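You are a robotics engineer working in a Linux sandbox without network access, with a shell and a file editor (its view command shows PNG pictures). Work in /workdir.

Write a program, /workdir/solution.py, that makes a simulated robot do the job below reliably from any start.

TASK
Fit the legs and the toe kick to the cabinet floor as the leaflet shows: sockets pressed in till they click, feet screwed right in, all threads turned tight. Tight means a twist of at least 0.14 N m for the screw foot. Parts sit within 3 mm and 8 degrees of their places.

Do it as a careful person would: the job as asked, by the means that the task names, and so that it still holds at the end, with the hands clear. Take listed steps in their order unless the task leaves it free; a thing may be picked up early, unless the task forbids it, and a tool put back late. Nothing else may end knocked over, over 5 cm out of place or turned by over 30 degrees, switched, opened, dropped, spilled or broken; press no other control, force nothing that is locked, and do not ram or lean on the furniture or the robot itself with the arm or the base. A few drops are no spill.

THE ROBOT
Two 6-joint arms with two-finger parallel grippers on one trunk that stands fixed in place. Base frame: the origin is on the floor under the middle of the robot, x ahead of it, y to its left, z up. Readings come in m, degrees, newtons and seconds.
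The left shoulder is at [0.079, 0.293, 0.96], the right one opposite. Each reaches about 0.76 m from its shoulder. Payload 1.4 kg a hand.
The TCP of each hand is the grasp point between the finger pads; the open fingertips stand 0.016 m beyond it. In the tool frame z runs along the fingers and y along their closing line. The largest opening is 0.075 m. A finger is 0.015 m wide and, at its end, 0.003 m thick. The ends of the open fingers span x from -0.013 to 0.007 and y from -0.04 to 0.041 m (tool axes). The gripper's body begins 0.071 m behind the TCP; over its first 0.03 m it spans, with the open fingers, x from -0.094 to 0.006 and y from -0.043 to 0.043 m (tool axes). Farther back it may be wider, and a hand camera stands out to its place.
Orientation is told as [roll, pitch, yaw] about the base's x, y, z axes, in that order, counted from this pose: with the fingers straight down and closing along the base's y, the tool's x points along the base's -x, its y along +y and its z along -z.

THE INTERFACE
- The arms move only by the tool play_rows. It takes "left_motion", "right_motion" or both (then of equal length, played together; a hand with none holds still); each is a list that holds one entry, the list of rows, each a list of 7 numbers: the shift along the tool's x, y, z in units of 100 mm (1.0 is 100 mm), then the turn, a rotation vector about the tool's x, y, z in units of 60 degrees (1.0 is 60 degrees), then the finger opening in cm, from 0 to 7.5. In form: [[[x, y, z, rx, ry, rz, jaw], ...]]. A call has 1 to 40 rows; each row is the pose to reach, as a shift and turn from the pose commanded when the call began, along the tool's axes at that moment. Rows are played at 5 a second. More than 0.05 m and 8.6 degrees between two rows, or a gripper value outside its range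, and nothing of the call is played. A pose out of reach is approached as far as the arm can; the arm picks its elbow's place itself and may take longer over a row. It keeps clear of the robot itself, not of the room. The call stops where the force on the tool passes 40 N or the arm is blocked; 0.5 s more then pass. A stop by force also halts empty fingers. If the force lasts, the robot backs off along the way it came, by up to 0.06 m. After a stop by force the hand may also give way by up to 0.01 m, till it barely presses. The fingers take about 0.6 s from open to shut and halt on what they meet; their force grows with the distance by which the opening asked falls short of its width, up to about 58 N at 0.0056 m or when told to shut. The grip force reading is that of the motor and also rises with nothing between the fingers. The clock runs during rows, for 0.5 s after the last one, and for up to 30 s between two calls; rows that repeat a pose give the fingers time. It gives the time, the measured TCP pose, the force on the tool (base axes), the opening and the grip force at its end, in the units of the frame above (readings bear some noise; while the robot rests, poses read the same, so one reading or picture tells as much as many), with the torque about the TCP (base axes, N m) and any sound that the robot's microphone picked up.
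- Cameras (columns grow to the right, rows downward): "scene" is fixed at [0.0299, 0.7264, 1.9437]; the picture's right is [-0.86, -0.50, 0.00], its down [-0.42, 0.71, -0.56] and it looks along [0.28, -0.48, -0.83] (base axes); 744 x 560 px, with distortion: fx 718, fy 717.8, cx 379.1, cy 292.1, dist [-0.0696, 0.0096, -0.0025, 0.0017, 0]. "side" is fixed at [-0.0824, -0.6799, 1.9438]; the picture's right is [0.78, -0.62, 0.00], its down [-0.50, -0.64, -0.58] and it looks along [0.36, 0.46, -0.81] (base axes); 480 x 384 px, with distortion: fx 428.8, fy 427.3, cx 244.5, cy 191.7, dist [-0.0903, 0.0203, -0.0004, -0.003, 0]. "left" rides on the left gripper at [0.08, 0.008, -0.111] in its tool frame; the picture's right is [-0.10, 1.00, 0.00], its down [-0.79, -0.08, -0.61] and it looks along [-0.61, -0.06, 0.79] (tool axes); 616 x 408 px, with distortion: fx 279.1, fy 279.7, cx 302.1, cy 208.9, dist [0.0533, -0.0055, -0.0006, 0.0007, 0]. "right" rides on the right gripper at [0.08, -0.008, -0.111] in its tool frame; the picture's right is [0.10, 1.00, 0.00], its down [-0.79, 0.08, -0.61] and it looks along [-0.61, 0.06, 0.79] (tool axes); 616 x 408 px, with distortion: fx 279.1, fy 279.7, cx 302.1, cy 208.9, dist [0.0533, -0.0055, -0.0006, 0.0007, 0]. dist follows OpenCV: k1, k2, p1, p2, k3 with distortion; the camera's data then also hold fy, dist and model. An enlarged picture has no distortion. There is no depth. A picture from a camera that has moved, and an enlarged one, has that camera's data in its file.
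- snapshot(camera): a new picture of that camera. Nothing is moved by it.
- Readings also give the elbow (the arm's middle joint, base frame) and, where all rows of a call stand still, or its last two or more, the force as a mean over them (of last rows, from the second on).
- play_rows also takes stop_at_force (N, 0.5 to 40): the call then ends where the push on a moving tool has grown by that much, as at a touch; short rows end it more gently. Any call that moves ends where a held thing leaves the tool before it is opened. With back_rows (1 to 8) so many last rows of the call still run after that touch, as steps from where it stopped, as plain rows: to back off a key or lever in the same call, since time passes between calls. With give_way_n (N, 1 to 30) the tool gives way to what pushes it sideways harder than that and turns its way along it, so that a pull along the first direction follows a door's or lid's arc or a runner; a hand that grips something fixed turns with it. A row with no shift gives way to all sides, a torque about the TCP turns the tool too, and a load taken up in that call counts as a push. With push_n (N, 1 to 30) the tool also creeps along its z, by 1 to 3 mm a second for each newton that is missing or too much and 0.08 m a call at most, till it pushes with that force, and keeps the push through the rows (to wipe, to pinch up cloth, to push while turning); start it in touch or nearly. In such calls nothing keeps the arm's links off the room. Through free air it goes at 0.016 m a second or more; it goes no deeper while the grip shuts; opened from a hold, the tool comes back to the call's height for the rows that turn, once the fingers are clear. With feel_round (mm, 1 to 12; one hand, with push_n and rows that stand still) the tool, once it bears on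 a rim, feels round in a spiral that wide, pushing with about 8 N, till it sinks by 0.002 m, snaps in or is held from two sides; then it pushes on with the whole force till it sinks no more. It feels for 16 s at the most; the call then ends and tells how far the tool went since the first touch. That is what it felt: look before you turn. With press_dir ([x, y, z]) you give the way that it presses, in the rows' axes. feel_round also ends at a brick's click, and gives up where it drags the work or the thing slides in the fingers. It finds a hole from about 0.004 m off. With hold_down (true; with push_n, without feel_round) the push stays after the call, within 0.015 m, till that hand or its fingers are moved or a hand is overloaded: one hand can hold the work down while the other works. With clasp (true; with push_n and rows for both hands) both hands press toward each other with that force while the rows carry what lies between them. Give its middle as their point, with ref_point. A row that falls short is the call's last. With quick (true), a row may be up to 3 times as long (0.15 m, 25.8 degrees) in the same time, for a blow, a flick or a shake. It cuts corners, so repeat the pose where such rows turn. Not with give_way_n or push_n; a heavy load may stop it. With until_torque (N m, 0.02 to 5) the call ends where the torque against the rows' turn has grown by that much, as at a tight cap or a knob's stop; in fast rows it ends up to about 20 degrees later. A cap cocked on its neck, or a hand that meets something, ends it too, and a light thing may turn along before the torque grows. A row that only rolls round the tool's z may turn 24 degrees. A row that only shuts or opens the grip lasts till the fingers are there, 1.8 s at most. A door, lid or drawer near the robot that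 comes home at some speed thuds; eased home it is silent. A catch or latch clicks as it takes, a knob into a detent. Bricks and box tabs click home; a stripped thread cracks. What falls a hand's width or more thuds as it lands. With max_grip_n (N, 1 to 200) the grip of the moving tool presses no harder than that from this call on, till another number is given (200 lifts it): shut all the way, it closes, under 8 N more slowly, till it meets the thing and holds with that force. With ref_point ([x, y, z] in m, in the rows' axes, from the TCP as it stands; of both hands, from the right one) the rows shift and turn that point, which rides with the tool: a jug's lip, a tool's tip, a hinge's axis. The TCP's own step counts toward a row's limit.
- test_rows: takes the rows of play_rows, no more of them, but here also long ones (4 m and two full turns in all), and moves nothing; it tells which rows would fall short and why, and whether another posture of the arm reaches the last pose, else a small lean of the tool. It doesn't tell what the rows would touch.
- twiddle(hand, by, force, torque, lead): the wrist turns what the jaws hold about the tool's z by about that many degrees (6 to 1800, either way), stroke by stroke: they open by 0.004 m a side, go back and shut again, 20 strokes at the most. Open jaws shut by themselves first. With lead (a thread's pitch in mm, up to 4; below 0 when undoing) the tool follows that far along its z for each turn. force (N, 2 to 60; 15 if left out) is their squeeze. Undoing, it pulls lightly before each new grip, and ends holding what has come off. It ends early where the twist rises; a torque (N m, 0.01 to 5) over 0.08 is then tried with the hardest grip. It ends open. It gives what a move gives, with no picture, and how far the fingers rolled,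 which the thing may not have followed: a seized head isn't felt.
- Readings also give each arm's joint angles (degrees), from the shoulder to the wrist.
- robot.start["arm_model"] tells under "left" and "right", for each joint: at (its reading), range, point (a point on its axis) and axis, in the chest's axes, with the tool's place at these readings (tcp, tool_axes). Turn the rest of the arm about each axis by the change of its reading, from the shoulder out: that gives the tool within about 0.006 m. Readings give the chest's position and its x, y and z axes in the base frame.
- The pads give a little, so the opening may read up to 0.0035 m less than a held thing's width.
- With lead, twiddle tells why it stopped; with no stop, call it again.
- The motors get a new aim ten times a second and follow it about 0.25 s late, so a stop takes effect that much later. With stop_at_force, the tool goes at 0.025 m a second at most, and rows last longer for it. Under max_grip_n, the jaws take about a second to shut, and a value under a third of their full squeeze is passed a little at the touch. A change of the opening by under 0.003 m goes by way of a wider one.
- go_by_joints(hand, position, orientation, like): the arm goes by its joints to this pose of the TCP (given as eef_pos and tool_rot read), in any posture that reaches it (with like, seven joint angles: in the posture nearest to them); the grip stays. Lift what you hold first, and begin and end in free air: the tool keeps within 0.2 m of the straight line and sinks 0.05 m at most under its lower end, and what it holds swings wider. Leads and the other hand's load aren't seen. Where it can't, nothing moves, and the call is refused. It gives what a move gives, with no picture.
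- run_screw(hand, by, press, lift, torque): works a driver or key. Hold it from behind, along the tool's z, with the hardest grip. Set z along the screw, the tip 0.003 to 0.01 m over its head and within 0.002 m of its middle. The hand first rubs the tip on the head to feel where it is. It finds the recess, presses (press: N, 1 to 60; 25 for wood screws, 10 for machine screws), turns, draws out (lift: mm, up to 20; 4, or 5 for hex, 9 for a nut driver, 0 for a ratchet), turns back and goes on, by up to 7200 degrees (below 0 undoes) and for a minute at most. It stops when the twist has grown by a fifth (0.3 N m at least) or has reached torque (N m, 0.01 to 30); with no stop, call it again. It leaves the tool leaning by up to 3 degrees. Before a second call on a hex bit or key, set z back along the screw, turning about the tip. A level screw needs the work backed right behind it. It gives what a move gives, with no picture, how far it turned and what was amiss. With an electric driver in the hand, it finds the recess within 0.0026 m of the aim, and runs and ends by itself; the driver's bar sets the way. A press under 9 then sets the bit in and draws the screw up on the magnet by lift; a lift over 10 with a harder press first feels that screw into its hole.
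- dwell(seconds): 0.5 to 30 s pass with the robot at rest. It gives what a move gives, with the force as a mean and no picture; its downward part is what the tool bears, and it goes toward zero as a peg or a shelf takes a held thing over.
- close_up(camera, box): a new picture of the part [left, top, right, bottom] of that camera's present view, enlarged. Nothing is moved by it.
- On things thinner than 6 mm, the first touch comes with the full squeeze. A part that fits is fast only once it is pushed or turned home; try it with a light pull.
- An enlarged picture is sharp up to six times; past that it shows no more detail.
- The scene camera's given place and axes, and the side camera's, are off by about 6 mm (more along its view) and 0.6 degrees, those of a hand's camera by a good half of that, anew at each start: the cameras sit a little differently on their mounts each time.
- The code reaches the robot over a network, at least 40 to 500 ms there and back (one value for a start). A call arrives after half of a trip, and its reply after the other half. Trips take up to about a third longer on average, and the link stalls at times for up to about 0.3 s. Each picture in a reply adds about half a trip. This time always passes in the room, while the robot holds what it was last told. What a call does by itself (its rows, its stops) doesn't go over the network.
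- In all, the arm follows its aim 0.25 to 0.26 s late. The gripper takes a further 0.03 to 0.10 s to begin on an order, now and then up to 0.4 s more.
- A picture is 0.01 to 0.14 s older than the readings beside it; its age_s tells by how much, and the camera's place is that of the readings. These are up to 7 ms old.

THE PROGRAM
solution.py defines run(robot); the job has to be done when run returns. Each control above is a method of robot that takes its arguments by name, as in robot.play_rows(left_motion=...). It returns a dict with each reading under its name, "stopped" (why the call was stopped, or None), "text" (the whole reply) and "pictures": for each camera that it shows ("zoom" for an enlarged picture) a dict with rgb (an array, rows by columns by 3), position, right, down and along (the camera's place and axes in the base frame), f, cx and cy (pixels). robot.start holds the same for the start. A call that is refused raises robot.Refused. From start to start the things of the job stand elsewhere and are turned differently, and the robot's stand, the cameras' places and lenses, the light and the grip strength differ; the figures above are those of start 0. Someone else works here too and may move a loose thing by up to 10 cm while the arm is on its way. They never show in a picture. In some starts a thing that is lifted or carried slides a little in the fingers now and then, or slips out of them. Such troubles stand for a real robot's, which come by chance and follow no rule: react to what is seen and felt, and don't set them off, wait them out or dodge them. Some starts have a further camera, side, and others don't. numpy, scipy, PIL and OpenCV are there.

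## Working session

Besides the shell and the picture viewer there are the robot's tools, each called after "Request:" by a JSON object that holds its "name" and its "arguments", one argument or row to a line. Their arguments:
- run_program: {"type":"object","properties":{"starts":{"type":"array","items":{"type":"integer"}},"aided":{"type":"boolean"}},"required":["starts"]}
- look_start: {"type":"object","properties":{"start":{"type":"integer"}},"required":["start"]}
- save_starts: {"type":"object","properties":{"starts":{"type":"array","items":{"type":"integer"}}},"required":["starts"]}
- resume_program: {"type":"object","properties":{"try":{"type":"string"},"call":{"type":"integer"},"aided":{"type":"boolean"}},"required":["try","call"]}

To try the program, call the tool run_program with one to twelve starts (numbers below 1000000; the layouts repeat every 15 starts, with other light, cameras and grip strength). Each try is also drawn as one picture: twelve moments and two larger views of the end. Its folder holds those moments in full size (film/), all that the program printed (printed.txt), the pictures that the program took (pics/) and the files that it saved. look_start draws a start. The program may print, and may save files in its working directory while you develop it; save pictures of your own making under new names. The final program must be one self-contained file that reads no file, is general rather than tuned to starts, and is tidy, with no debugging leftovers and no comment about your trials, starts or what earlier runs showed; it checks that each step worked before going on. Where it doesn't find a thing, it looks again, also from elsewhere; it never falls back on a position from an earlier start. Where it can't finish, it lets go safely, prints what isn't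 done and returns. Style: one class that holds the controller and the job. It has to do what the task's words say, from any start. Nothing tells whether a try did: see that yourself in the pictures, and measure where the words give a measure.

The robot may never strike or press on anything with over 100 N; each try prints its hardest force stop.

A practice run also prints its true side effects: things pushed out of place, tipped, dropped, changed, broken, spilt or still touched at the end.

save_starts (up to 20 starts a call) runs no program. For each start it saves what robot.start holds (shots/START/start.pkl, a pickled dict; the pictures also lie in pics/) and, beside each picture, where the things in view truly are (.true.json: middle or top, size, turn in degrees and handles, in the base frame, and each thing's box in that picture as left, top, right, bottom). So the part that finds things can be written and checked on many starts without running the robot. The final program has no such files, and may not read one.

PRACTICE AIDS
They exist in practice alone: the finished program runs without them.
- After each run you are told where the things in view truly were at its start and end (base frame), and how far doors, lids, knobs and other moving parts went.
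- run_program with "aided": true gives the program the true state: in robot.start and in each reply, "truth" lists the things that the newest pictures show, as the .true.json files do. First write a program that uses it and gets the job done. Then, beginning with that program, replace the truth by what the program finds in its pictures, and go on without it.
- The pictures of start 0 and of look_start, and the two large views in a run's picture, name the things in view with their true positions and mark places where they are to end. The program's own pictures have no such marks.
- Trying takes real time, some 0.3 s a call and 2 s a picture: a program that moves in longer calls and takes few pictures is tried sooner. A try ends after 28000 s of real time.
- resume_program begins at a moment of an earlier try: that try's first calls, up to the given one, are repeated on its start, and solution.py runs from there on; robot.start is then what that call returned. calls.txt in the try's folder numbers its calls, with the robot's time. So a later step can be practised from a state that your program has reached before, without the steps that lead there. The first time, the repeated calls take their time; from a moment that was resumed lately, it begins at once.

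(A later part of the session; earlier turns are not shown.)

```bash
cd /workdir; cat src/a_geometry.py src/b_camera.py src/c_shapes.py
```

```text
"""Fits the legs and the toe kick to the cabinet floor.

Everything is worked out in the floor's frame: the origin lies on the bench under the middle of the hole
pattern, x points to the floor's back, y to its left and z up. Lengths are in metres, angles in radians.
"""
import itertools
from functools import lru_cache
from types import SimpleNamespace

import cv2
import numpy as np
from scipy import ndimage
from scipy.optimize import least_squares
from scipy.spatial import ConvexHull
from scipy.spatial.transform import Rotation

MM = 0.001
DEG = np.pi / 180
HANDS = ("left", "right")
BENCH_HEIGHT = 0.74
FLOOR_TOP = 18 * MM
FLOOR_X = (-0.1552, 0.1248)
FLOOR_Y = (-0.18, 0.18)
LEGS = np.array([(0.075, 0.12), (0.075, -0.12), (-0.075, 0.12), (-0.075, -0.12)])
FRONT_LEGS = (2, 3)
PEGS = np.array([(x, y) for x in (-19 * MM, 19 * MM) for y in (-19 * MM, 19 * MM)])
HOLES = np.array([(*(leg + peg), FLOOR_TOP) for leg in LEGS for peg in PEGS])
UP = np.array([0.0, 0.0, 1.0])
FINGERS_DOWN = np.diag([-1.0, 1.0, -1.0])
OPEN = 75 * MM
STIFFNESS = np.array([80.0, 80.0, 80.0, 10.0, 10.0, 10.0])  # N m per radian that a joint trails its aim


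# ---------------------------------------------------------------------------------------------- rigid poses

def rigid(axes=np.eye(3), place=(0.0, 0.0, 0.0)):
    """4 x 4 poses from axes and places; both may be stacks."""
    axes, place = np.asarray(axes, float), np.asarray(place, float)
    pose = np.zeros(np.broadcast_shapes(axes.shape[:-2], place.shape[:-1]) + (4, 4))
    pose[..., :3, :3], pose[..., :3, 3], pose[..., 3, 3] = axes, place, 1.0
    return pose


def shift(x=0.0, y=0.0, z=0.0):
    return rigid(place=(x, y, z))


def about(axis, angle):
    """Turns about the x (0), y (1) or z (2) axis."""
    angle = np.asarray(angle, float)
    axes = np.zeros(angle.shape + (3, 3))
    i, j = (axis + 1) % 3, (axis + 2) % 3
    axes[..., axis, axis] = 1.0
    axes[..., i, i] = axes[..., j, j] = np.cos(angle)
    axes[..., j, i] = np.sin(angle)
    axes[..., i, j] = -np.sin(angle)
    return axes


def spin(axis, angle):
    return rigid(about(axis, angle))


def level(x, y, z, yaw=0.0):
    return rigid(about(2, yaw), (x, y, z))


def inverse(pose):
    axes = np.swapaxes(pose[..., :3, :3], -1, -2)
    return rigid(axes, -(axes @ pose[..., :3, 3:])[..., 0])


def carry(pose, points):
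    return np.asarray(points) @ np.swapaxes(pose[..., :3, :3], -1, -2) + pose[..., None, :3, 3]


def from_twist(twist):
    """The pose with this shift and rotation vector."""
    twist = np.asarray(twist, float)
    return rigid(Rotation.from_rotvec(twist[..., 3:]).as_matrix(), twist[..., :3])


def to_twist(pose):
    return np.concatenate([pose[..., :3, 3], Rotation.from_matrix(pose[..., :3, :3]).as_rotvec()], -1)


def blend(start, end, share):
    """Poses at these shares of the straight way between two poses."""
    return start @ from_twist(np.multiply.outer(share, to_twist(inverse(start) @ end)))


def heading(pose):
    return np.arctan2(pose[..., 1, 0], pose[..., 0, 0])


def lean(pose):
    return np.arccos(np.clip(pose[..., 2, 2], -1, 1))


def wrap(angle, period=2 * np.pi):
    return (angle + period / 2) % period - period / 2


def unit(vector):
    return vector / np.maximum(np.linalg.norm(vector, axis=-1, keepdims=True), 1e-12)


def apart(a, b):
    """Distance between the origins of two poses."""
    return np.linalg.norm(a[..., :3, 3] - b[..., :3, 3], axis=-1)


def tool_pose(place, yaw=0.0, pitch=0.0):
    """A hand whose fingers close level and lean by pitch towards yaw, with the camera below them."""
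    return rigid(about(2, yaw) @ about(1, -np.asarray(pitch)) @ FINGERS_DOWN, place)


# ----------------------------------------------------------------------------------------------- kinematics
# Joints: swivel, shoulder, elbow, wrist pitch, wrist bend, roll.

def arm_links(model, chest):
    """Link lengths and joint limits out of the robot's own description of an arm."""
    point, axis = np.array(model["point"]) + chest, np.array(model["axis"])
    at, limits = np.radians(model["at"]), np.radians(model["range"])
    outward = np.cross(axis[1], UP)
    upper, fore = point[3] - point[1], point[4] - point[3]
    wrist = point[5] - axis[5] * (axis[5] @ (point[5] - point[4]))
    swivel = np.abs(limits[0]).min()
    return SimpleNamespace(
        base=np.array([*point[0, :2], point[1, 2]]), shoulder=outward @ (point[1] - point[0]),
        upper=np.linalg.norm(upper), fore=np.linalg.norm(fore), wrist=np.linalg.norm(wrist - point[4]),
        crank=np.arctan2(outward @ fore, fore[2]) - at[1] - at[3],
        tcp=np.array(model["tool_axes"]) @ (np.array(model["tcp"]) + chest - wrist),
        limits=np.array([(-swivel, swivel), limits[1], limits[3], limits[4], limits[5] - np.pi / 2, limits[6]]))


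def arm_points(links, joints):
    """Places of the elbow, the wrist's pitch axis and the wrist's centre."""
    swivel, shoulder, elbow, pitch = np.moveaxis(joints, -1, 0)[:4]
    out, up, points = links.shoulder, 0.0, []
    for length, angle in ((links.upper, shoulder), (links.fore, shoulder + elbow + links.crank),
                          (links.wrist, shoulder + elbow + pitch)):
        out, up = out + length * np.sin(angle), up + length * np.cos(angle)
        points.append(links.base + np.stack([out * np.cos(swivel), out * np.sin(swivel), up], -1))
    return points


def forward(links, joints):
    axes = (about(2, joints[..., 0]) @ about(1, joints[..., 1:4].sum(-1))
            @ about(0, joints[..., 4]) @ about(2, joints[..., 5]))
    return rigid(axes, arm_points(links, joints)[2] + axes @ links.tcp)


def backward(links, pose):
    """Joints for a pose, elbow up, and the length by which the arm could still stretch."""
    wrist = pose[..., :3, 3] - pose[..., :3, :3] @ links.tcp - links.base
    swivel = np.arctan2(wrist[..., 1], wrist[..., 0])
    axes = about(2, -swivel) @ pose[..., :3, :3]
    slope = np.arctan2(axes[..., 0, 2], axes[..., 2, 2]) % (2 * np.pi)
    out = np.hypot(wrist[..., 0], wrist[..., 1]) - links.shoulder - links.wrist * np.sin(slope)
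    up = wrist[..., 2] - links.wrist * np.cos(slope)
    span = np.hypot(out, up)
    fold = np.arccos(np.clip((span ** 2 - links.upper ** 2 - links.fore ** 2) / (2 * links.upper * links.fore), -1, 1))
    shoulder = np.arctan2(out, up) - np.arctan2(links.fore * np.sin(fold), links.upper + links.fore * np.cos(fold))
    elbow = fold - links.crank
    joints = np.stack([swivel, shoulder, elbow, slope - shoulder - elbow, -np.arcsin(np.clip(axes[..., 1, 2], -1, 1)),
                       np.arctan2(axes[..., 1, 0], axes[..., 1, 1])], -1)
    return joints, links.upper + links.fore - span


def jacobian(links, joints):
    """Shift and turn of the TCP, in the base's axes, per radian of each joint."""
    step = 1e-5
    here, moved = forward(links, joints), forward(links, joints + step * np.eye(6))
    turn = Rotation.from_matrix(moved[:, :3, :3] @ here[:3, :3].T).as_rotvec()
    return np.hstack([moved[:, :3, 3] - here[:3, 3], turn]).T / step


# What the readings don't tell is held in one vector of errors per arm.
ZEROS, SAG, PLAY, OFFSET, STAND, MOUNT = (slice(*ends) for ends in ((0, 6), (6, 12), (12, 18), (18, 21), (21, 27), (27, 33)))
ERROR_SPREAD = np.r_[np.array([0.5, 0.7, 0.7, 3, 3, 3]) * DEG, np.array([0.01, 0.4, 0.4, 0.5, 0.4, 0.01]) * DEG, [0.1 * DEG] * 6,
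                     [2.5 * MM] * 3, np.array([15, 15, 6]) * MM, [1 * DEG] * 3, [2.5 * MM] * 3, [0.3 * DEG] * 3]
WRIST_LEVERS = np.array([(0.23, 0, -0.015), (0, 0.08, -0.05), (-0.054, 0, -0.015)])  # the offset per radian of the wrist's zeros
OVERTRAVEL = 5 * DEG  # how far beyond the motors' range the links have their stops


def joint_errors(errors, joints, play=0.0):
    """How far the links stand from what the motors read."""
    shoulder, fore, slope = (joints[..., 1:n].sum(-1) for n in (2, 3, 4))
    none, hand = np.zeros_like(slope), np.sin(slope) * np.cos(joints[..., 4])
    load = np.stack([none, np.sin(shoulder) + 0.7 * np.sin(fore) + 0.2 * hand - 1, np.sin(fore) + 0.3 * hand - 1,
                     hand, np.sin(joints[..., 4]) * np.cos(slope), none], -1)
    return errors[ZEROS] + errors[SAG] * load + errors[PLAY] * play


def hand_offset(errors):
    """A shift of the hand that is the same in all postures, except that it costs reach near full stretch."""
    return WRIST_LEVERS @ errors[ZEROS][3:] + errors[OFFSET]


def outreach(links, joints):
    """The direction from the shoulder to the wrist's pitch axis, and how much farther the arm could stretch."""
    way = arm_points(links, joints)[1] - links.base - links.shoulder * about(2, joints[..., 0])[..., 0]
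    return unit(way), links.upper + links.fore - np.linalg.norm(way, axis=-1)


def true_stand(arm, errors):
    """From the robot's base frame to the floor's frame, as this arm sees it."""
    return arm.stand @ rigid(place=arm.links.base) @ from_twist(errors[STAND]) @ rigid(place=hand_offset(errors) - arm.links.base)


def true_pose(arm, joints, play=0.0, errors=None):
    errors = arm.errors if errors is None else errors
    angles = joints + joint_errors(errors, joints, play)
    way, stretch = outreach(arm.links, angles)
    along = np.abs(way @ hand_offset(errors))
    lost = along ** 2 / np.maximum(4 * stretch, along + 1e-9)
    return true_stand(arm, errors) @ rigid(place=-lost[..., None] * way) @ forward(arm.links, angles)


def joints_for(arm, pose):
    """Motor angles that truly put the TCP at a pose, and how much room (radians) the tightest joint has left."""
    links, offset, pose = arm.links, hand_offset(arm.errors), inverse(true_stand(arm, arm.errors)) @ pose
    angles, stretch = backward(links, pose)
    way = outreach(links, angles)[0]
    along = np.abs(way @ offset)
    lost = stretch - np.maximum(stretch + np.sqrt(np.maximum(stretch ** 2 - along ** 2, 0)), along) / 2
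    angles = backward(links, rigid(place=lost[..., None] * way) @ pose)[0]
    joints, bodily = angles - joint_errors(arm.errors, angles), backward(links, rigid(place=offset) @ pose)[0]
    room, more = (np.minimum(one - links.limits[:, 0], links.limits[:, 1] - one).min(-1) for one in (joints, bodily))
    spare = 2 * (stretch - along) / (links.upper + links.fore)
    return joints, np.min([room, more + OVERTRAVEL, np.sign(spare) * np.sqrt(np.abs(spare)) - 4 * DEG], 0)


# -------------------------------------------------------------------------------------------------- pictures

def make_view(picture):
    """A picture with its lens; pose is the camera's as the robot gives it, until it is corrected."""
    axes = np.array([picture[name] for name in ("right", "down", "along")], float).T
    left, _, right = np.linalg.svd(axes)
    return SimpleNamespace(
        rgb=np.asarray(picture["rgb"]), pose=rigid(left @ right, picture["position"]),
        focal=np.array([picture["f"], picture.get("fy", picture["f"])], float),
        centre=np.array([picture["cx"], picture["cy"]], float),
        dist=np.array(picture["dist"] if picture.get("dist") is not None else np.zeros(5), float),
        size=np.array(picture["rgb"].shape[1::-1]), hand=None, screens=[], blurs={})


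def project(view, points, pose=None):
    """Pixels of points; those behind the camera or beyond the lens's reach land far outside the picture."""
    pose = view.pose if pose is None else pose
    local = (points - pose[:3, 3]) @ pose[:3, :3]
    depth = np.maximum(local[..., 2], 1e-4)
    x, y = local[..., 0] / depth, local[..., 1] / depth
    if view.dist.any():
        k1, k2, p1, p2, k3 = view.dist
        r2 = np.minimum(x * x + y * y, 2.5)
        gain = 1 + r2 * (k1 + r2 * (k2 + r2 * k3))
        x, y = x * gain + 2 * p1 * x * y + p2 * (r2 + 2 * x * x), y * gain + p1 * (r2 + 2 * y * y) + 2 * p2 * x * y
    return np.clip(np.stack([x, y], -1) * view.focal + view.centre, -1e4, 1e4)


def in_picture(view, pixels, border=2):
    return ((pixels >= border) & (pixels < view.size - 1 - border)).all(-1)


def rays(view, pixels):
    """Directions of pixels in the camera's own axes."""
    lens = np.array([[view.focal[0], 0, view.centre[0]], [0, view.focal[1], view.centre[1]], [0, 0, 1]])
    flat = cv2.undistortPoints(np.asarray(pixels, float).reshape(-1, 1, 2), lens, view.dist)[:, 0]
    return np.c_[flat, np.ones(len(flat))]


def on_plane(pose, directions, height):
    directions = directions @ pose[:3, :3].T
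    return pose[:3, 3] + directions * ((height - pose[2, 3]) / np.minimum(directions[:, 2], -1e-6))[:, None]


def sample(image, pixels):
    pixels = np.asarray(pixels, np.float32)
    return cv2.remap(image, pixels[..., 0], pixels[..., 1], cv2.INTER_LINEAR, borderMode=cv2.BORDER_REPLICATE)


def dark_spots(view, width):
    """Centres of small dark ovals on a light ground, up to about width pixels across."""
    grey = view.rgb.astype(np.float32).mean(2)
    size = 2 * int(0.7 * width) + 3
    ground = cv2.morphologyEx(cv2.GaussianBlur(grey, (0, 0), 0.7), cv2.MORPH_CLOSE, np.ones((size, size), np.uint8))
    dark = (ground - grey) / (ground + 1)
    labels, _ = ndimage.label((dark > 0.27) & (ground > 0.3 * np.percentile(grey, 98)))
    spots = []
    for number, box in enumerate(ndimage.find_objects(labels), 1):
        spot = labels[box] == number
        if max(spot.shape) > 1.3 * width + 2 or spot.sum() < max(3, 0.5 * spot.size, 0.015 * width ** 2):
            continue
        box = tuple(slice(max(side.start - 2, 0), side.stop + 2) for side in box)
        weight = np.clip(dark[box] - 0.1, 0, 0.35)
        rim = np.r_[weight[0], weight[-1], weight[:, 0], weight[:, -1]]
        if rim.max() < 0.12:
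            row, column = ndimage.center_of_mass(weight)
            spots.append((box[1].start + column, box[0].start + row))
    return np.array(spots).reshape(-1, 2)


def match_pattern(points):
    """The level pose of the hole pattern among points, with its back facing away from the robot, or None."""
    best, best_score = None, 5.5
    gaps = points[None, :, :2] - points[:, None, :2]
    for first, second in zip(*np.nonzero(np.abs(np.linalg.norm(gaps, axis=2) - 38 * MM) < 3 * MM)):
        for turn, hole in itertools.product((0, np.pi / 2), HOLES):
            pose = level(*points[first, :2], 0, np.arctan2(*gaps[first, second, ::-1]) + turn) @ shift(*-hole[:2])
            for reach in (15 * MM, 7 * MM):
                distance = np.linalg.norm(carry(pose, HOLES)[:, None, :2] - points[None, :, :2], axis=2)
                near = distance.min(1) < reach
                if near.sum() < 6:
                    break
                model, seen = HOLES[near, :2] @ [1, 1j], points[distance.argmin(1)[near], :2] @ [1, 1j]
                yaw = np.angle(np.vdot(model - model.mean(), seen - seen.mean()))
                middle = seen.mean() - np.exp(1j * yaw) * model.mean()
                pose = level(middle.real, middle.imag, 0, yaw)
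            else:
                score = np.clip(1.2 - distance.min(1) / (10 * MM), 0, 1).sum()
                if score > best_score and len(set(np.nonzero(near)[0] // 4)) > 2:
                    best, best_score = pose, score
    if best is not None and best[:2, 0] @ best[:2, 3] < 0:
        best = best @ spin(2, np.pi)
    return best


def pose_from_holes(view, spots, guess, spread, reach):
    """The camera's pose from the holes that lie within reach (pixels) of where a guess puts them.

    Gives the pose, its covariance in the camera's axes and the number of holes, or None.
    """
    pose, fit = guess, None
    for reach in (reach, max(reach / 3, 1.5), 1.2):
        distance = np.linalg.norm(project(view, HOLES, pose)[:, None] - spots[None], axis=2)
        near = distance.min(1, initial=np.inf) < reach
        if near.sum() < 4:
            return None
        holes, pixels = HOLES[near], spots[distance.argmin(1)[near]]
        fit = least_squares(lambda twist: np.r_[(project(view, holes, guess @ from_twist(twist)) - pixels).ravel() / 0.15,
                                                twist / spread], np.zeros(6), loss="soft_l1", x_scale=spread)
        pose = guess @ from_twist(fit.x)
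    return SimpleNamespace(pose=pose, covariance=np.linalg.inv(fit.jac.T @ fit.jac), count=len(holes))


def search_holes(view, spots, tcp):
    """Like pose_from_holes for a hand's camera whose pose may still be off by several degrees about the TCP."""
    directions, guesses = rays(view, spots), []
    for turn in itertools.product(np.arange(-9, 10, 3) * DEG, repeat=3):
        guess = tcp @ from_twist(np.r_[0, 0, 0, turn]) @ inverse(tcp) @ view.pose
        offsets = (HOLES[None, :, :2] - on_plane(guess, directions, FLOOR_TOP)[:, None, :2]).reshape(-1, 2)
        offsets = offsets[np.linalg.norm(offsets, axis=1) < 45 * MM]
        if len(offsets):
            votes = np.clip(1 - np.linalg.norm(offsets[:, None] - offsets[None], axis=2) / (8 * MM), 0, 1).sum(1)
            guesses.append((votes.max(), shift(*offsets[votes.argmax()]) @ guess))
    guesses.sort(key=lambda entry: -entry[0])
    fits = [pose_from_holes(view, spots, guess, np.r_[[0.03] * 3, [0.1] * 3], 8) for _, guess in guesses[:6]]
    return max((fit for fit in fits if fit and fit.count >= 8), key=lambda fit: fit.count, default=None)


# ----------------------------------------------------------------------------------------------------- shapes
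# A shape is a set of convex prisms with points along their edges. Sizes here are in millimetres.

def box(x, y):
    return np.array([(x[0], y[0]), (x[1], y[0]), (x[1], y[1]), (x[0], y[1])], float)


def square(side):
    return box((-side / 2, side / 2), (-side / 2, side / 2))


def disc(diameter, sides=36):
    angles = np.arange(sides) * 2 * np.pi / sides
    return diameter / 2 * np.c_[np.cos(angles), np.sin(angles)]


def prism(outline, low, high, pose=np.eye(4), solid=True, spacing=2.5):
    """A prism over an anticlockwise outline; one that is not solid is a hole or a line, and shows its top alone."""
    sides = np.roll(outline, -1, 0) - outline
    tangents = np.c_[unit(sides), np.zeros(len(sides))]
    normals = np.cross(tangents, UP)
    edges = []
    for corner, side, tangent, normal, before in zip(outline, sides, tangents, normals, np.roll(normals, 1, 0)):
        runs = [(np.r_[corner, high], np.r_[side, 0], UP, normal if solid else UP, True)]
        if solid:
            runs += [(np.r_[corner, low], np.r_[side, 0], -UP, normal, True),
                     (np.r_[corner, low], UP * (high - low), before, normal, before @ normal < 0.9)]
        for start, run, first, second, sharp in runs:
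            count = max(1, int(np.linalg.norm(run) / spacing + 0.3))
            edges += [np.r_[(start + run * (n + 0.5) / count) * MM, unit(run), first, second, sharp] for n in range(count)]
    edges = np.array(edges)
    corners = carry(pose, np.array([(*corner, z) for corner in outline for z in (low, high)]) * MM)
    return SimpleNamespace(
        edges=np.hstack([carry(pose, edges[:, :3]), *(edges[:, n:n + 3] @ pose[:3, :3].T for n in (3, 6, 9)), edges[:, 12:]]),
        solids=[convex(corners)] if solid else [], corners=corners)


def convex(corners):
    """A convex body: its planes, and a ball round it."""
    middle = corners.mean(0)
    return SimpleNamespace(planes=np.unique(ConvexHull(corners).equations.round(7), axis=0), corners=corners,
                           middle=middle, radius=np.linalg.norm(corners - middle, axis=1).max())


def joined(*prisms):
    return SimpleNamespace(edges=np.vstack([one.edges for one in prisms]),
                           solids=[solid for one in prisms for solid in one.solids],
                           corners=np.vstack([one.corners for one in prisms]))


def hidden(points, eye, solids, pose=np.eye(4), margin=0.0):
    """Which points these solids, grown by a margin, hide from the eye."""
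    points, eye = carry(inverse(pose), points), carry(inverse(pose), [eye])[0]
    ways = unit(points - eye)
    covered = np.zeros(len(points), bool)
    for solid in solids:
        near = np.linalg.norm(np.cross(ways, solid.middle - eye), axis=1) < solid.radius + 2 * margin
        near = np.nonzero(near & ~covered)[0]
        outside = solid.planes[:, :3] @ eye + solid.planes[:, 3] - margin
        slope = (points[near] - eye) @ solid.planes[:, :3].T
        share = -outside / np.where(np.abs(slope) < 1e-9, 1e-9, slope)
        enter = np.where(slope <= -1e-9, share, 0).max(1, initial=0)
        covered[near] = enter < np.where(slope > -1e-9, share, 1).min(1, initial=1)
    return covered


def visible_edges(view, shape, pose, screens=()):
    """The rows of a shape's edges that a view shows, past the screens: pairs of a shape and its pose."""
    points, eye = shape.edges[:, :3], carry(inverse(pose), [view.pose[:3, 3]])[0]
    towards = unit(eye - points)
    first, second = (np.sum(towards * shape.edges[:, n:n + 3], 1) > 0 for n in (6, 9))
    rows = np.nonzero(np.where(shape.edges[:, 12] > 0, first | second, first != second))[0]
    rows = rows[in_picture(view, project(view, carry(pose, points[rows])), 4)]
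    rows = rows[~hidden(points[rows] + towards[rows] * 0.4 * MM, eye, shape.solids)]
    for screen, screen_pose in (*view.screens, *screens):
        lifted = carry(pose, points[rows] + towards[rows] * 1.5 * MM)
        rows = rows[~hidden(lifted, view.pose[:3, 3], screen.solids, screen_pose, 0.7 * MM)]
    return rows


def smoothed(view, level_number):
    """The picture at a contrast that shows dark things too, blurred by 2 ** level_number * 0.7 pixels."""
    if level_number not in view.blurs:
        toned = (view.rgb / np.float32(np.percentile(view.rgb[::4, ::4], 80) + 10) + np.float32(0.04)) ** np.float32(0.6)
        view.blurs[level_number] = cv2.GaussianBlur(toned.astype(np.float32), (0, 0), 0.7 * 2 ** level_number)
    return view.blurs[level_number]


def edge_profiles(view, shape, pose, reach, screens=(), steps=12):
    """How much of an edge the picture shows across each visible edge point, within reach (metres) either way.

    Gives the rows, the profiles, the shift across each edge per twist of the shape, and the profiles' step, in metres.
    """
    rows = visible_edges(view, shape, pose, screens)
    points, tangents = shape.edges[rows, :3], shape.edges[rows, 3:6]
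    pixels = project(view, carry(pose, points))
    slopes = np.stack([project(view, carry(pose, points + 1e-5 * axis)) - pixels for axis in np.eye(3)], -1) / 1e-5
    along = (slopes @ tangents[..., None])[..., 0]
    scale = view.focal[0] / np.linalg.norm(carry(pose, [shape.corners.mean(0)])[0] - view.pose[:3, 3])
    keep = np.linalg.norm(along, axis=1) > 0.25 * scale
    if not keep.any():
        return None
    rows, points, pixels, slopes, along = rows[keep], points[keep], pixels[keep], slopes[keep], unit(along[keep])
    across = along[:, ::-1] * [1, -1]
    step = max(reach * scale / steps, 0.5)
    image = smoothed(view, int(np.clip(np.log2(step * 1.3), 0, 4)))
    line = pixels[:, None] + np.arange(-steps - 1, steps + 2)[:, None] * step * across[:, None]
    wide = np.clip(scale * 0.7 * MM, 1, 5) * along[:, None]
    colours = [sample(image, line + n * wide) for n in (-1, 0, 1)]
    change = sum(colours) / 3
    change = np.linalg.norm(change[:, 2:] - change[:, :-2], axis=2) / min(step, 1.0)
    crossing = np.linalg.norm(colours[2] - colours[0], axis=2)[:, 1:-1] / max(1.0, np.linalg.norm(wide[0]) / step / 2)
    moves = (across[:, None] @ slopes)[:, 0] / scale
    return SimpleNamespace(rows=rows, change=change, clean=change / (change + 0.7 * crossing + 0.05),
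                           moves=np.c_[moves, np.cross(points, moves)], step=step / scale, pixel=1 / scale)


def edge_peaks(profile, count=3):
    """Offsets (metres) and weights of the clearest edges in each profile."""
    change = profile.change
    left, middle, right = change[:, :-2], change[:, 1:-1], change[:, 2:]
    weights = np.where((middle > left) & (middle >= right), profile.clean[:, 1:-1] ** 2, 0)
    weights *= (middle / ndimage.maximum_filter1d(change + 1e-6, 7, axis=1)[:, 1:-1]) ** 2
    offsets = np.arange(middle.shape[1]) - middle.shape[1] // 2 + (left - right) / np.minimum(2 * (left - 2 * middle + right), -1e-9)
    best = np.argsort(-weights, axis=1)[:, :count]
    weights = np.take_along_axis(weights, best, 1)
    return np.where(weights > 0, np.take_along_axis(offsets, best, 1), 0) * profile.step, weights


def edge_evidence(views, shape, pose, reach, screens):
    """The edge profiles of several views as one, with their peaks; None where too little of the shape shows."""
    profiles = [profile for profile in (edge_profiles(view, shape, pose, reach, screens) for view in views) if profile]
    if sum(len(profile.rows) for profile in profiles) < 8:
        return None
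    offsets, weights = (np.vstack(column) for column in zip(*map(edge_peaks, profiles)))
    steps, pixels = (np.concatenate([np.full(len(profile.rows), getattr(profile, name)) for profile in profiles])
                     for name in ("step", "pixel"))
    return SimpleNamespace(moves=np.vstack([profile.moves for profile in profiles]), offsets=offsets, weights=weights,
                           steps=steps, pixels=pixels, clean=np.vstack([profile.clean for profile in profiles]))


def likely_states(evidence, root, count):
    """The best few of many random states (twists in units of their spread), by the edges that they would lie on."""
    tries = np.vstack([np.zeros(6), np.random.default_rng(0).uniform(-2.3, 2.3, (1500, 6))])
    tries *= np.where(np.linalg.norm(evidence.moves @ root, axis=0) > 0.3 * np.linalg.norm(evidence.steps), 1, 0)
    tries[::2] *= 0.5
    marks = np.pad(ndimage.gaussian_filter1d(evidence.clean ** 2, 0.8, axis=1), ((0, 0), (1, 1)))
    shifts = tries @ (evidence.moves @ root).T / evidence.steps
    places = np.clip(np.rint(shifts).astype(int) + marks.shape[1] // 2, 0, marks.shape[1] - 1)
    merit, best = marks[np.arange(len(marks)), places].mean(1) - 0.002 * (tries ** 2).sum(1), []
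    for _ in range(count):
        best.append(merit.argmax())
        merit[((shifts - shifts[best[-1]]) ** 2).mean(1) < 4] = -np.inf
    return tries[list(dict.fromkeys(best))]


def refine_shape(views, shape, guess, root, state, reach, screens):
    """Draws a shape's edges onto the nearest ones in the views, with a shrinking reach."""
    for last in (False, False, True):
        evidence = edge_evidence(views, shape, guess @ from_twist(root @ state), 1.5 * MM if last else reach, screens)
        if evidence is None:
            return None
        moves, change = evidence.moves @ root, np.zeros(6)
        for width in (2.5, 2.0, 1.5, 1.2, 1.0):
            sigma = width * np.hypot(evidence.steps, 0.15 * MM)
            misses = evidence.offsets - (moves @ change)[:, None]
            belief = evidence.weights * np.exp(-0.5 * (misses / sigma[:, None]) ** 2)
            belief /= belief.sum(1, keepdims=True) + 0.08
            doubt = np.linalg.inv(moves.T @ (moves * (belief.sum(1) / (3 * sigma) ** 2)[:, None]) + np.eye(6))
            change = change + doubt @ (moves.T @ ((belief * misses).sum(1) / (3 * sigma) ** 2) - state - change)
        state, reach = state + change, max(reach / 2, 2 * MM)
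    misses = (evidence.offsets - (moves @ change)[:, None]) / np.hypot(0.7 * evidence.pixels, 0.35 * MM)[:, None]
    found = (np.clip(evidence.weights / 0.3, 0, 1) * np.exp(-0.5 * misses ** 2)).max(1)
    return SimpleNamespace(pose=guess @ from_twist(root @ state), covariance=root @ doubt @ root.T, score=found.mean(),
                           count=len(found), merit=found.mean() - 0.002 * state @ state)


def fit_shape(views, shape, guess, spread, screens=(), starts=4):
    """The pose of a shape whose edges lie best on those in the views, or None where too little of it shows.

    spread tells how far the guess may be off: six deviations in its own axes, or the root of a covariance.
    The result's score is the share of the visible edge points that were found.
    """
    root = np.diag(spread) if np.ndim(spread) == 1 else spread
    swings = root[:3] + np.cross(root[3:].T, shape.corners[:, None]).swapaxes(1, 2)
    reach = max(2.4 * np.linalg.norm(swings, axis=2).max(), 2 * MM)
    evidence = edge_evidence(views, shape, guess, reach, screens)
    if evidence is None:
        return None
    fits = [refine_shape(views, shape, guess, root, state, max(reach / 3, 2 * MM), screens)
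            for state in likely_states(evidence, root, starts)]
    return max(filter(None, fits), key=lambda fit: fit.merit, default=None)
```

```bash
cd /workdir; cat src/d_parts.py src/e_search.py
```

```text
def finger_shape():
    """One finger in the tool's axes, with its pad in the plane y = 0."""
    rings = [(16, -10, 4, 3), (-5, -16, 6, 8), (-35, -35, 7, 20), (-55, -50, 8, 29), (-71, -100, 8, 29)]
    corners = [np.array([(x, y, z) for x in (near, far) for y in (0, thick)]) * MM for z, near, far, thick in rings]
    return SimpleNamespace(solids=[convex(np.vstack(pair)) for pair in zip(corners, corners[1:])])


FINGER = finger_shape()


def finger_screens(tcp, gap):
    return [(FINGER, tcp @ shift(y=gap / 2)), (FINGER, tcp @ shift(y=-gap / 2) @ np.diag([1.0, -1.0, 1.0, 1.0]))]


# Each part's origin is the middle of its lowest face as it is fitted; the clip's tab points along -x.
SOCKET = joined(prism(square(53.2), 10, 13.5), prism(square(39.5), 13.5, 37), prism(square(19.8), 14, 37, solid=False),
                *(prism(disc(7, 12) + peg / MM, 0, 10) for peg in PEGS))
TUBE = joined(prism(disc(34), 20, 91), prism(disc(26.8), 20, 91, solid=False), prism(square(17.6), 0, 20, spacing=1.5))
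FOOT = joined(prism(disc(54.2), 26.5, 41.3), prism(disc(23.8, 24), 0, 26.5),
              prism(disc(45.3), 41, 42, solid=False), prism(disc(40.8), 41, 42, solid=False))
CLIP = joined(prism(disc(42.5), 0, 18), prism(disc(35.4), 0, 18, solid=False), prism(box((-34.3, -20.5), (-4, 4)), 0, 18),
              prism(np.array([(-10.7, 0), (10.7, 0), (10.7, 12), (6, 18), (-6, 18), (-10.7, 12)]), -37.1, -34.3,
                    spin(2, np.pi / 2) @ spin(0, np.pi / 2)))
# The toe kick's origin is the middle of its back's lower edge; its channels face +x.
KICK = joined(prism(box((-16, 0), (-180, 180)), 0, 100, spacing=6),
              *(prism(box((0, 7), sorted((y + side * 5.8, y + side * 15.2))), 11.5, 58, spacing=4)
                for y in (-120, 120) for side in (-1, 1)))
STAND_SHAPE = joined(prism(box((-38, 22), (-92, 92)), -6, 0, spacing=20),
                     *(prism(box((-28, 12), (y - 14, y + 14)), 0, 20, spacing=20) for y in (-70, 70)))
POCKETS = np.array([(x, y, 6 * MM) for x in (-45 * MM, 45 * MM) for y in (-45 * MM, 45 * MM)])
HOLDER = joined(prism(square(160), 0, 24, spacing=6), *(prism(disc(27, 16) + pocket[:2] / MM, 6, 24, solid=False) for pocket in POCKETS))
LEG_HOLES = joined(*(prism(disc(8, 12) + peg / MM, 17, 18, solid=False) for peg in PEGS))
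FLOOR = joined(prism(box(np.divide(FLOOR_X, MM), np.divide(FLOOR_Y, MM)), 0, FLOOR_TOP / MM, spacing=8))
LEAFLET = joined(prism(box((0, 3), (-210, 210)), 3, 300, spin(1, 30 * DEG), spacing=12))
LEAFLET_ROOM = joined(prism(np.array([(0, 0), (200, 0), (152, 263)]), -213, 213, spin(0, np.pi / 2), spacing=600))
# The bench, with the room that is left to the equipment beside the job.
BENCH = joined(prism(square(3000), -50, 0, spacing=3000), prism(box((80, 600), (500, 1000)), 0, 55, spacing=3000))


def make_kind(name, shape, count, colour, turns, tilts, middle, **lengths):
    """A kind of thing: how many there are, under how many turns it looks alike (0 if round), the tilts (degrees) at
    which it can rest and the height of its middle. The fingers take it at the height grip, where it has its width.
    It first meets its leg at the height entry, and goes down to seat."""
    return SimpleNamespace(name=name, shape=shape, count=count, colour=colour, turns=turns, tilts=tilts, middle=middle * MM,
                           large=np.ptp(shape.corners[:, 1]) > 0.1, **{key: value * MM for key, value in lengths.items()})


KINDS = {kind.name: kind for kind in (
    make_kind("floor", FLOOR, 1, None, 1, (0,), 9),
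    make_kind("holder", HOLDER, 2, None, 4, (0,), 12),
    make_kind("toe kick", KICK, 1, "grey", 1, (0,), 50, width=16, grip=83),
    make_kind("socket", SOCKET, 4, "grey", 4, (0, 106, 180), 22, width=39.5, grip=29, entry=18, seat=9),
    make_kind("tube", TUBE, 4, "grey", 4, (0, 90, 180), 55, width=34, grip=67, entry=46, seat=24.5),
    make_kind("clip", CLIP, 2, "orange", 1, (0,), 9, width=42.5, grip=14, entry=115.5, seat=46),
    make_kind("foot", FOOT, 4, "grey", 0, (0, 60, 90, 180), 32, width=54.2, grip=35, entry=115.5, seat=111))}
LEG_PARTS = ("socket", "tube", "clip", "foot")
THREAD_PITCH = 5 * MM
FOOT_HOME = 96 * MM
OVER_FOOT = 140 * MM  # a hand that would hold a foot this high is clear of one on its tube
CLIP_SLACK = 3 * DEG  # how far a clip's tab may point aside
TIGHT = 0.42  # N m, well over the twist that counts as tight
KICK_WEIGHT = 4.0  # N
KICK_GAP = 55 * MM
KICK_HOME = shift(-112.5 * MM, 0, FLOOR_TOP)
KICK_READY = shift(-134 * MM, 0, FLOOR_TOP)  # where the toe kick is stood before it is hung


# ---------------------------------------------------------------------------------------------------- search

BENCH_AREA = (-0.26, 0.42, -0.62, 0.62)
TILE = np.array(list(itertools.product((-0.23, 0.38), (-0.24, 0.24), (0.03,))))  # a third of the bench
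LOOKOUTS = ((0.25, 0.1), (0.2, 0.36), (-0.08, 0.35), (0.0, 0.0), (0.25, -0.1), (0.2, -0.36), (-0.08, -0.35))
FOUND, LIKELY, SURE, CERTAIN = 0.45, 0.6, 0.7, 0.76  # scores of fits


def resting(kind, tilt):
    """The pose of a thing that rests at this tilt (degrees) on the plane z = 0, with its middle over the origin."""
    pose = spin(1, tilt * DEG) @ shift(z=-kind.middle)
    return shift(z=-carry(pose, kind.shape.corners)[:, 2].min()) @ pose


def middle_of(thing):
    return carry(thing.pose, [(0, 0, thing.kind.middle)])[0]


def ground_height(places, grounds):
    """Height of the bench, or of the floor or holder that lies at these places."""
    heights = np.zeros(len(places))
    for shape, pose in grounds:
        local, low, high = carry(inverse(pose), places)[:, :2], shape.corners.min(0), shape.corners.max(0)
        heights[((local > low[:2]) & (local < high[:2])).all(1)] = high[2]
    return heights


def resting_spread(pose, sideways, height, turn, roll, tilt=0.4 * DEG):
    """How far a resting thing may be from a guess, as the root of a covariance in its own axes."""
    root = np.zeros((6, 6))
    root[:3, :3] = pose[:3, :3].T * (sideways, sideways, height)
    if abs(pose[2, 2]) > 0.95:
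        root[3:, 3:] = np.diag([tilt, tilt, max(turn, roll)])
    else:
        root[3:, 3:] = np.c_[pose[2, :3] * turn, unit(np.cross(pose[2, :3], UP)) * 2 * DEG, UP * max(roll, DEG)]
    return root


def held_spread(load, scale):
    """How far a thing in the hand may be from a guess: it slides and pivots between the pads, and a tube may be turned."""
    hand = inverse(load.grip)
    axes = hand[:3, :3]
    root = np.block([[axes, np.cross(hand[:3, 3], axes.T).T], [0 * axes, axes]])
    root = root * scale * np.r_[np.array([2.2, 1, 2.2]) * MM, np.array([1, 2.5, 1]) * DEG]
    return np.linalg.cholesky(root @ root.T + np.diag([0, 0, 0, 0, 0, (8 * DEG * scale * (load.kind.name == "tube")) ** 2]))


def coarse_view(view, place, scale):
    """A view shrunk to about scale pixels a metre at a place, with its colours and edges of eight directions marked."""
    share = min(1.0, scale * np.linalg.norm(place - view.pose[:3, 3]) / view.focal[0])
    rgb = cv2.resize(view.rgb, None, fx=share, fy=share, interpolation=cv2.INTER_AREA)
    small = SimpleNamespace(**{**vars(view), "rgb": rgb, "focal": view.focal * share, "blurs": {},
                               "centre": (view.centre + 0.5) * share - 0.5, "size": np.array(rgb.shape[1::-1])})
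    slopes = [cv2.Sobel(smoothed(small, 0), cv2.CV_32F, *order, scale=0.25) for order in ((1, 0), (0, 1))]
    change = [np.linalg.norm(slopes[0] * float(np.cos(angle)) + slopes[1] * float(np.sin(angle)), axis=2)
              for angle in np.arange(8) * np.pi / 8]
    small.edges = np.stack([cv2.dilate((change[n] / (change[n] + 1.2 * change[n - 4] + 0.06)) ** 2, np.ones((3, 3), np.uint8))
                            for n in range(8)])
    red, green, blue = np.moveaxis(cv2.blur(rgb, (3, 3)) + np.float32(6), 2, 0)
    white = max(np.percentile(green, 97), 170)
    small.colours = {"grey": (red < 1.35 * blue) & (green < 0.8 * white), "orange": red > 1.5 * green, None: red > 0}
    return small


@lru_cache(4000)
def outline(name, direction):
    """Some edge points and tangents of a kind of thing as seen from a direction, and points on its face."""
    kind = KINDS[name]
    eye, points = np.array(direction, float), kind.shape.edges[:, :3]
    first, second = (kind.shape.edges[:, n:n + 3] @ eye > 0 for n in (6, 9))
    rows = np.nonzero(np.where(kind.shape.edges[:, 12] > 0, first | second, first != second))[0]
    rows = rows[~hidden(points[rows] + unit(eye) * 0.5 * MM, eye, kind.shape.solids)]
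    rows = rows[np.linspace(0, len(rows) - 1, min(len(rows), 80)).astype(int)]
    return points[rows], kind.shape.edges[rows, 3:6], 0.85 * points[rows[::6]] + (0, 0, 0.15 * kind.middle)


def rough_matches(small, kind, pose, places):
    """How well a thing, turned as in pose, would match the edges and colours of a coarse view at each place."""
    near = rigid(place=places.mean(0)) @ pose
    points, tangents, face = outline(kind.name, tuple(np.rint(4 * unit(carry(inverse(near), [small.pose[:3, 3]])[0]))))
    along = project(small, carry(near, points + MM * tangents)) - project(small, carry(near, points))
    bins = np.rint(np.arctan2(along[:, 0], -along[:, 1]) / (np.pi / 8)).astype(int) % 8
    pixels = project(small, carry(pose, np.vstack([points, face])) + places[:, None])
    columns, rows = np.moveaxis(np.clip(np.rint(pixels), 0, small.size - 1).astype(int), -1, 0)
    edges = small.edges[bins, rows[:, :len(points)], columns[:, :len(points)]]
    colour = small.colours[kind.colour][rows[:, len(points):], columns[:, len(points):]].mean(1)
    return np.where(in_picture(small, pixels[:, :len(points)]), edges, 0.2).mean(1) * np.minimum(0.5 + colour, 1)


def search_places(small, kind, area, grounds, step):
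    """Places in an area at which a coarse view shows the kind's colour, in groups of near ones."""
    places = np.mgrid[area[0]:area[1]:step, area[2]:area[3]:step, 0:1].reshape(3, -1).T
    places[:, 2] = ground_height(places, grounds)
    places = np.vstack([places, *(carry(pose, POCKETS) for shape, pose in grounds if shape is HOLDER)])
    pixels = project(small, places + UP * kind.middle)
    keep = in_picture(small, pixels) & (places[:, :2] > area[::2]).all(1) & (places[:, :2] < area[1::2]).all(1)
    colour = ndimage.uniform_filter(small.colours[kind.colour].astype(np.float32), 25)
    places = places[keep][colour[tuple(pixels[keep, ::-1].astype(int).T)] > (0.2 if kind.colour == "orange" else 0.55)]
    cells = np.floor((places[:, :2] - area[::2]) / (18 * step)) @ (1, 100)
    return [places[cells == cell] for cell in np.unique(cells)]


def shows_enough(fit, kind, share=1.0):
    return fit.count > 0.17 * share * min(len(kind.shape.edges), 600)


def search_view(view, kind, tilts, area, grounds, known, count):
    """The best fits of a kind of thing, resting at one of these tilts, in an area of a view; not on known things."""
    step = 7 * MM if kind.large else 3.5 * MM
    centre = on_plane(view.pose, np.array([UP]), 0.0)[0]
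    small = coarse_view(view, np.r_[np.clip(centre[:2], area[::2], area[1::2]), 0], 2.2 / step)
    rough = []
    for places in search_places(small, kind, area, grounds, step):
        places = places[~overlaps(kind, places + UP * kind.middle, known)]
        for tilt in tilts if len(places) else ():
            span = 360 if tilt % 180 else 360 / kind.turns if kind.turns else 1
            yaws = np.arange(-30, 31, 3) if kind.large and kind.turns == 1 else np.arange(0, span, 6 if kind.large else 15)
            for yaw in yaws:
                pose = spin(2, yaw * DEG) @ resting(kind, tilt)
                marks = rough_matches(small, kind, pose, places)
                rough += [(marks[n], places[n], pose) for n in np.argsort(-marks)[:6] if marks[n] > 0.32]
    rough.sort(key=lambda entry: -entry[0])
    screens, tried, fits = [(thing.kind.shape, thing.pose) for thing in known], [], []
    for mark, place, pose in rough[:1500]:
        rivals = [other for other_place, other in tried if np.linalg.norm(other_place - place) < 7 * step]
        if len(rivals) < 2 and all(np.abs(other[:3, 2] - pose[:3, 2]).max() > 0.5 for other in rivals):
            tried.append((place, pose))
            spread = resting_spread(pose, step * 0.7, 2 * MM, (2 if kind.large else 6) * DEG, 20 * DEG * (kind.name == "tube"))
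            fit = fit_shape([view], kind.shape, rigid(place=place) @ pose, spread, screens, 2)
            if fit and shows_enough(fit, kind):
                fit.kind, fit.rough = kind, mark
                fits.append(fit)
        if len(tried) >= count:
            break
    return sorted(fits, key=lambda fit: -fit.merit)


def overlaps(kind, middles, things):
    """Which middles of a kind of thing lie too near one of these things for both to be there."""
    if kind.name == "holder":
        return np.array([any(thing.kind is kind and np.linalg.norm(middle_of(thing) - middle) < 0.15 for thing in things)
                         for middle in middles], bool)
    return distances(middles, [(thing.kind.shape, thing.pose) for thing in things if thing.kind.name != "holder"]) < 12 * MM


def distances(points, bodies, reach=30 * MM):
    """How far each point is from the nearest of some bodies (pairs of a shape and its pose), up to reach."""
    flat = points.reshape(-1, 3)
    nearest = np.full(len(flat), reach)
    if len(flat):
        low, high = flat.min(0), flat.max(0)
        for shape, pose in bodies:
            corners = carry(pose, shape.corners)
            start, end = corners.min(0) - reach, corners.max(0) + reach
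            if (start > high).any() or (end < low).any():
                continue
            near = np.nonzero(flat[:, 2] < end[2])[0]
            near = near[((flat[near] > start) & (flat[near] < end)).all(1)]
            local = carry(inverse(pose), flat[near])
            for solid in shape.solids:
                nearest[near] = np.minimum(nearest[near], (local @ solid.planes[:, :3].T + solid.planes[:, 3]).max(1, initial=-1))
    return nearest.reshape(points.shape[:-1])
```

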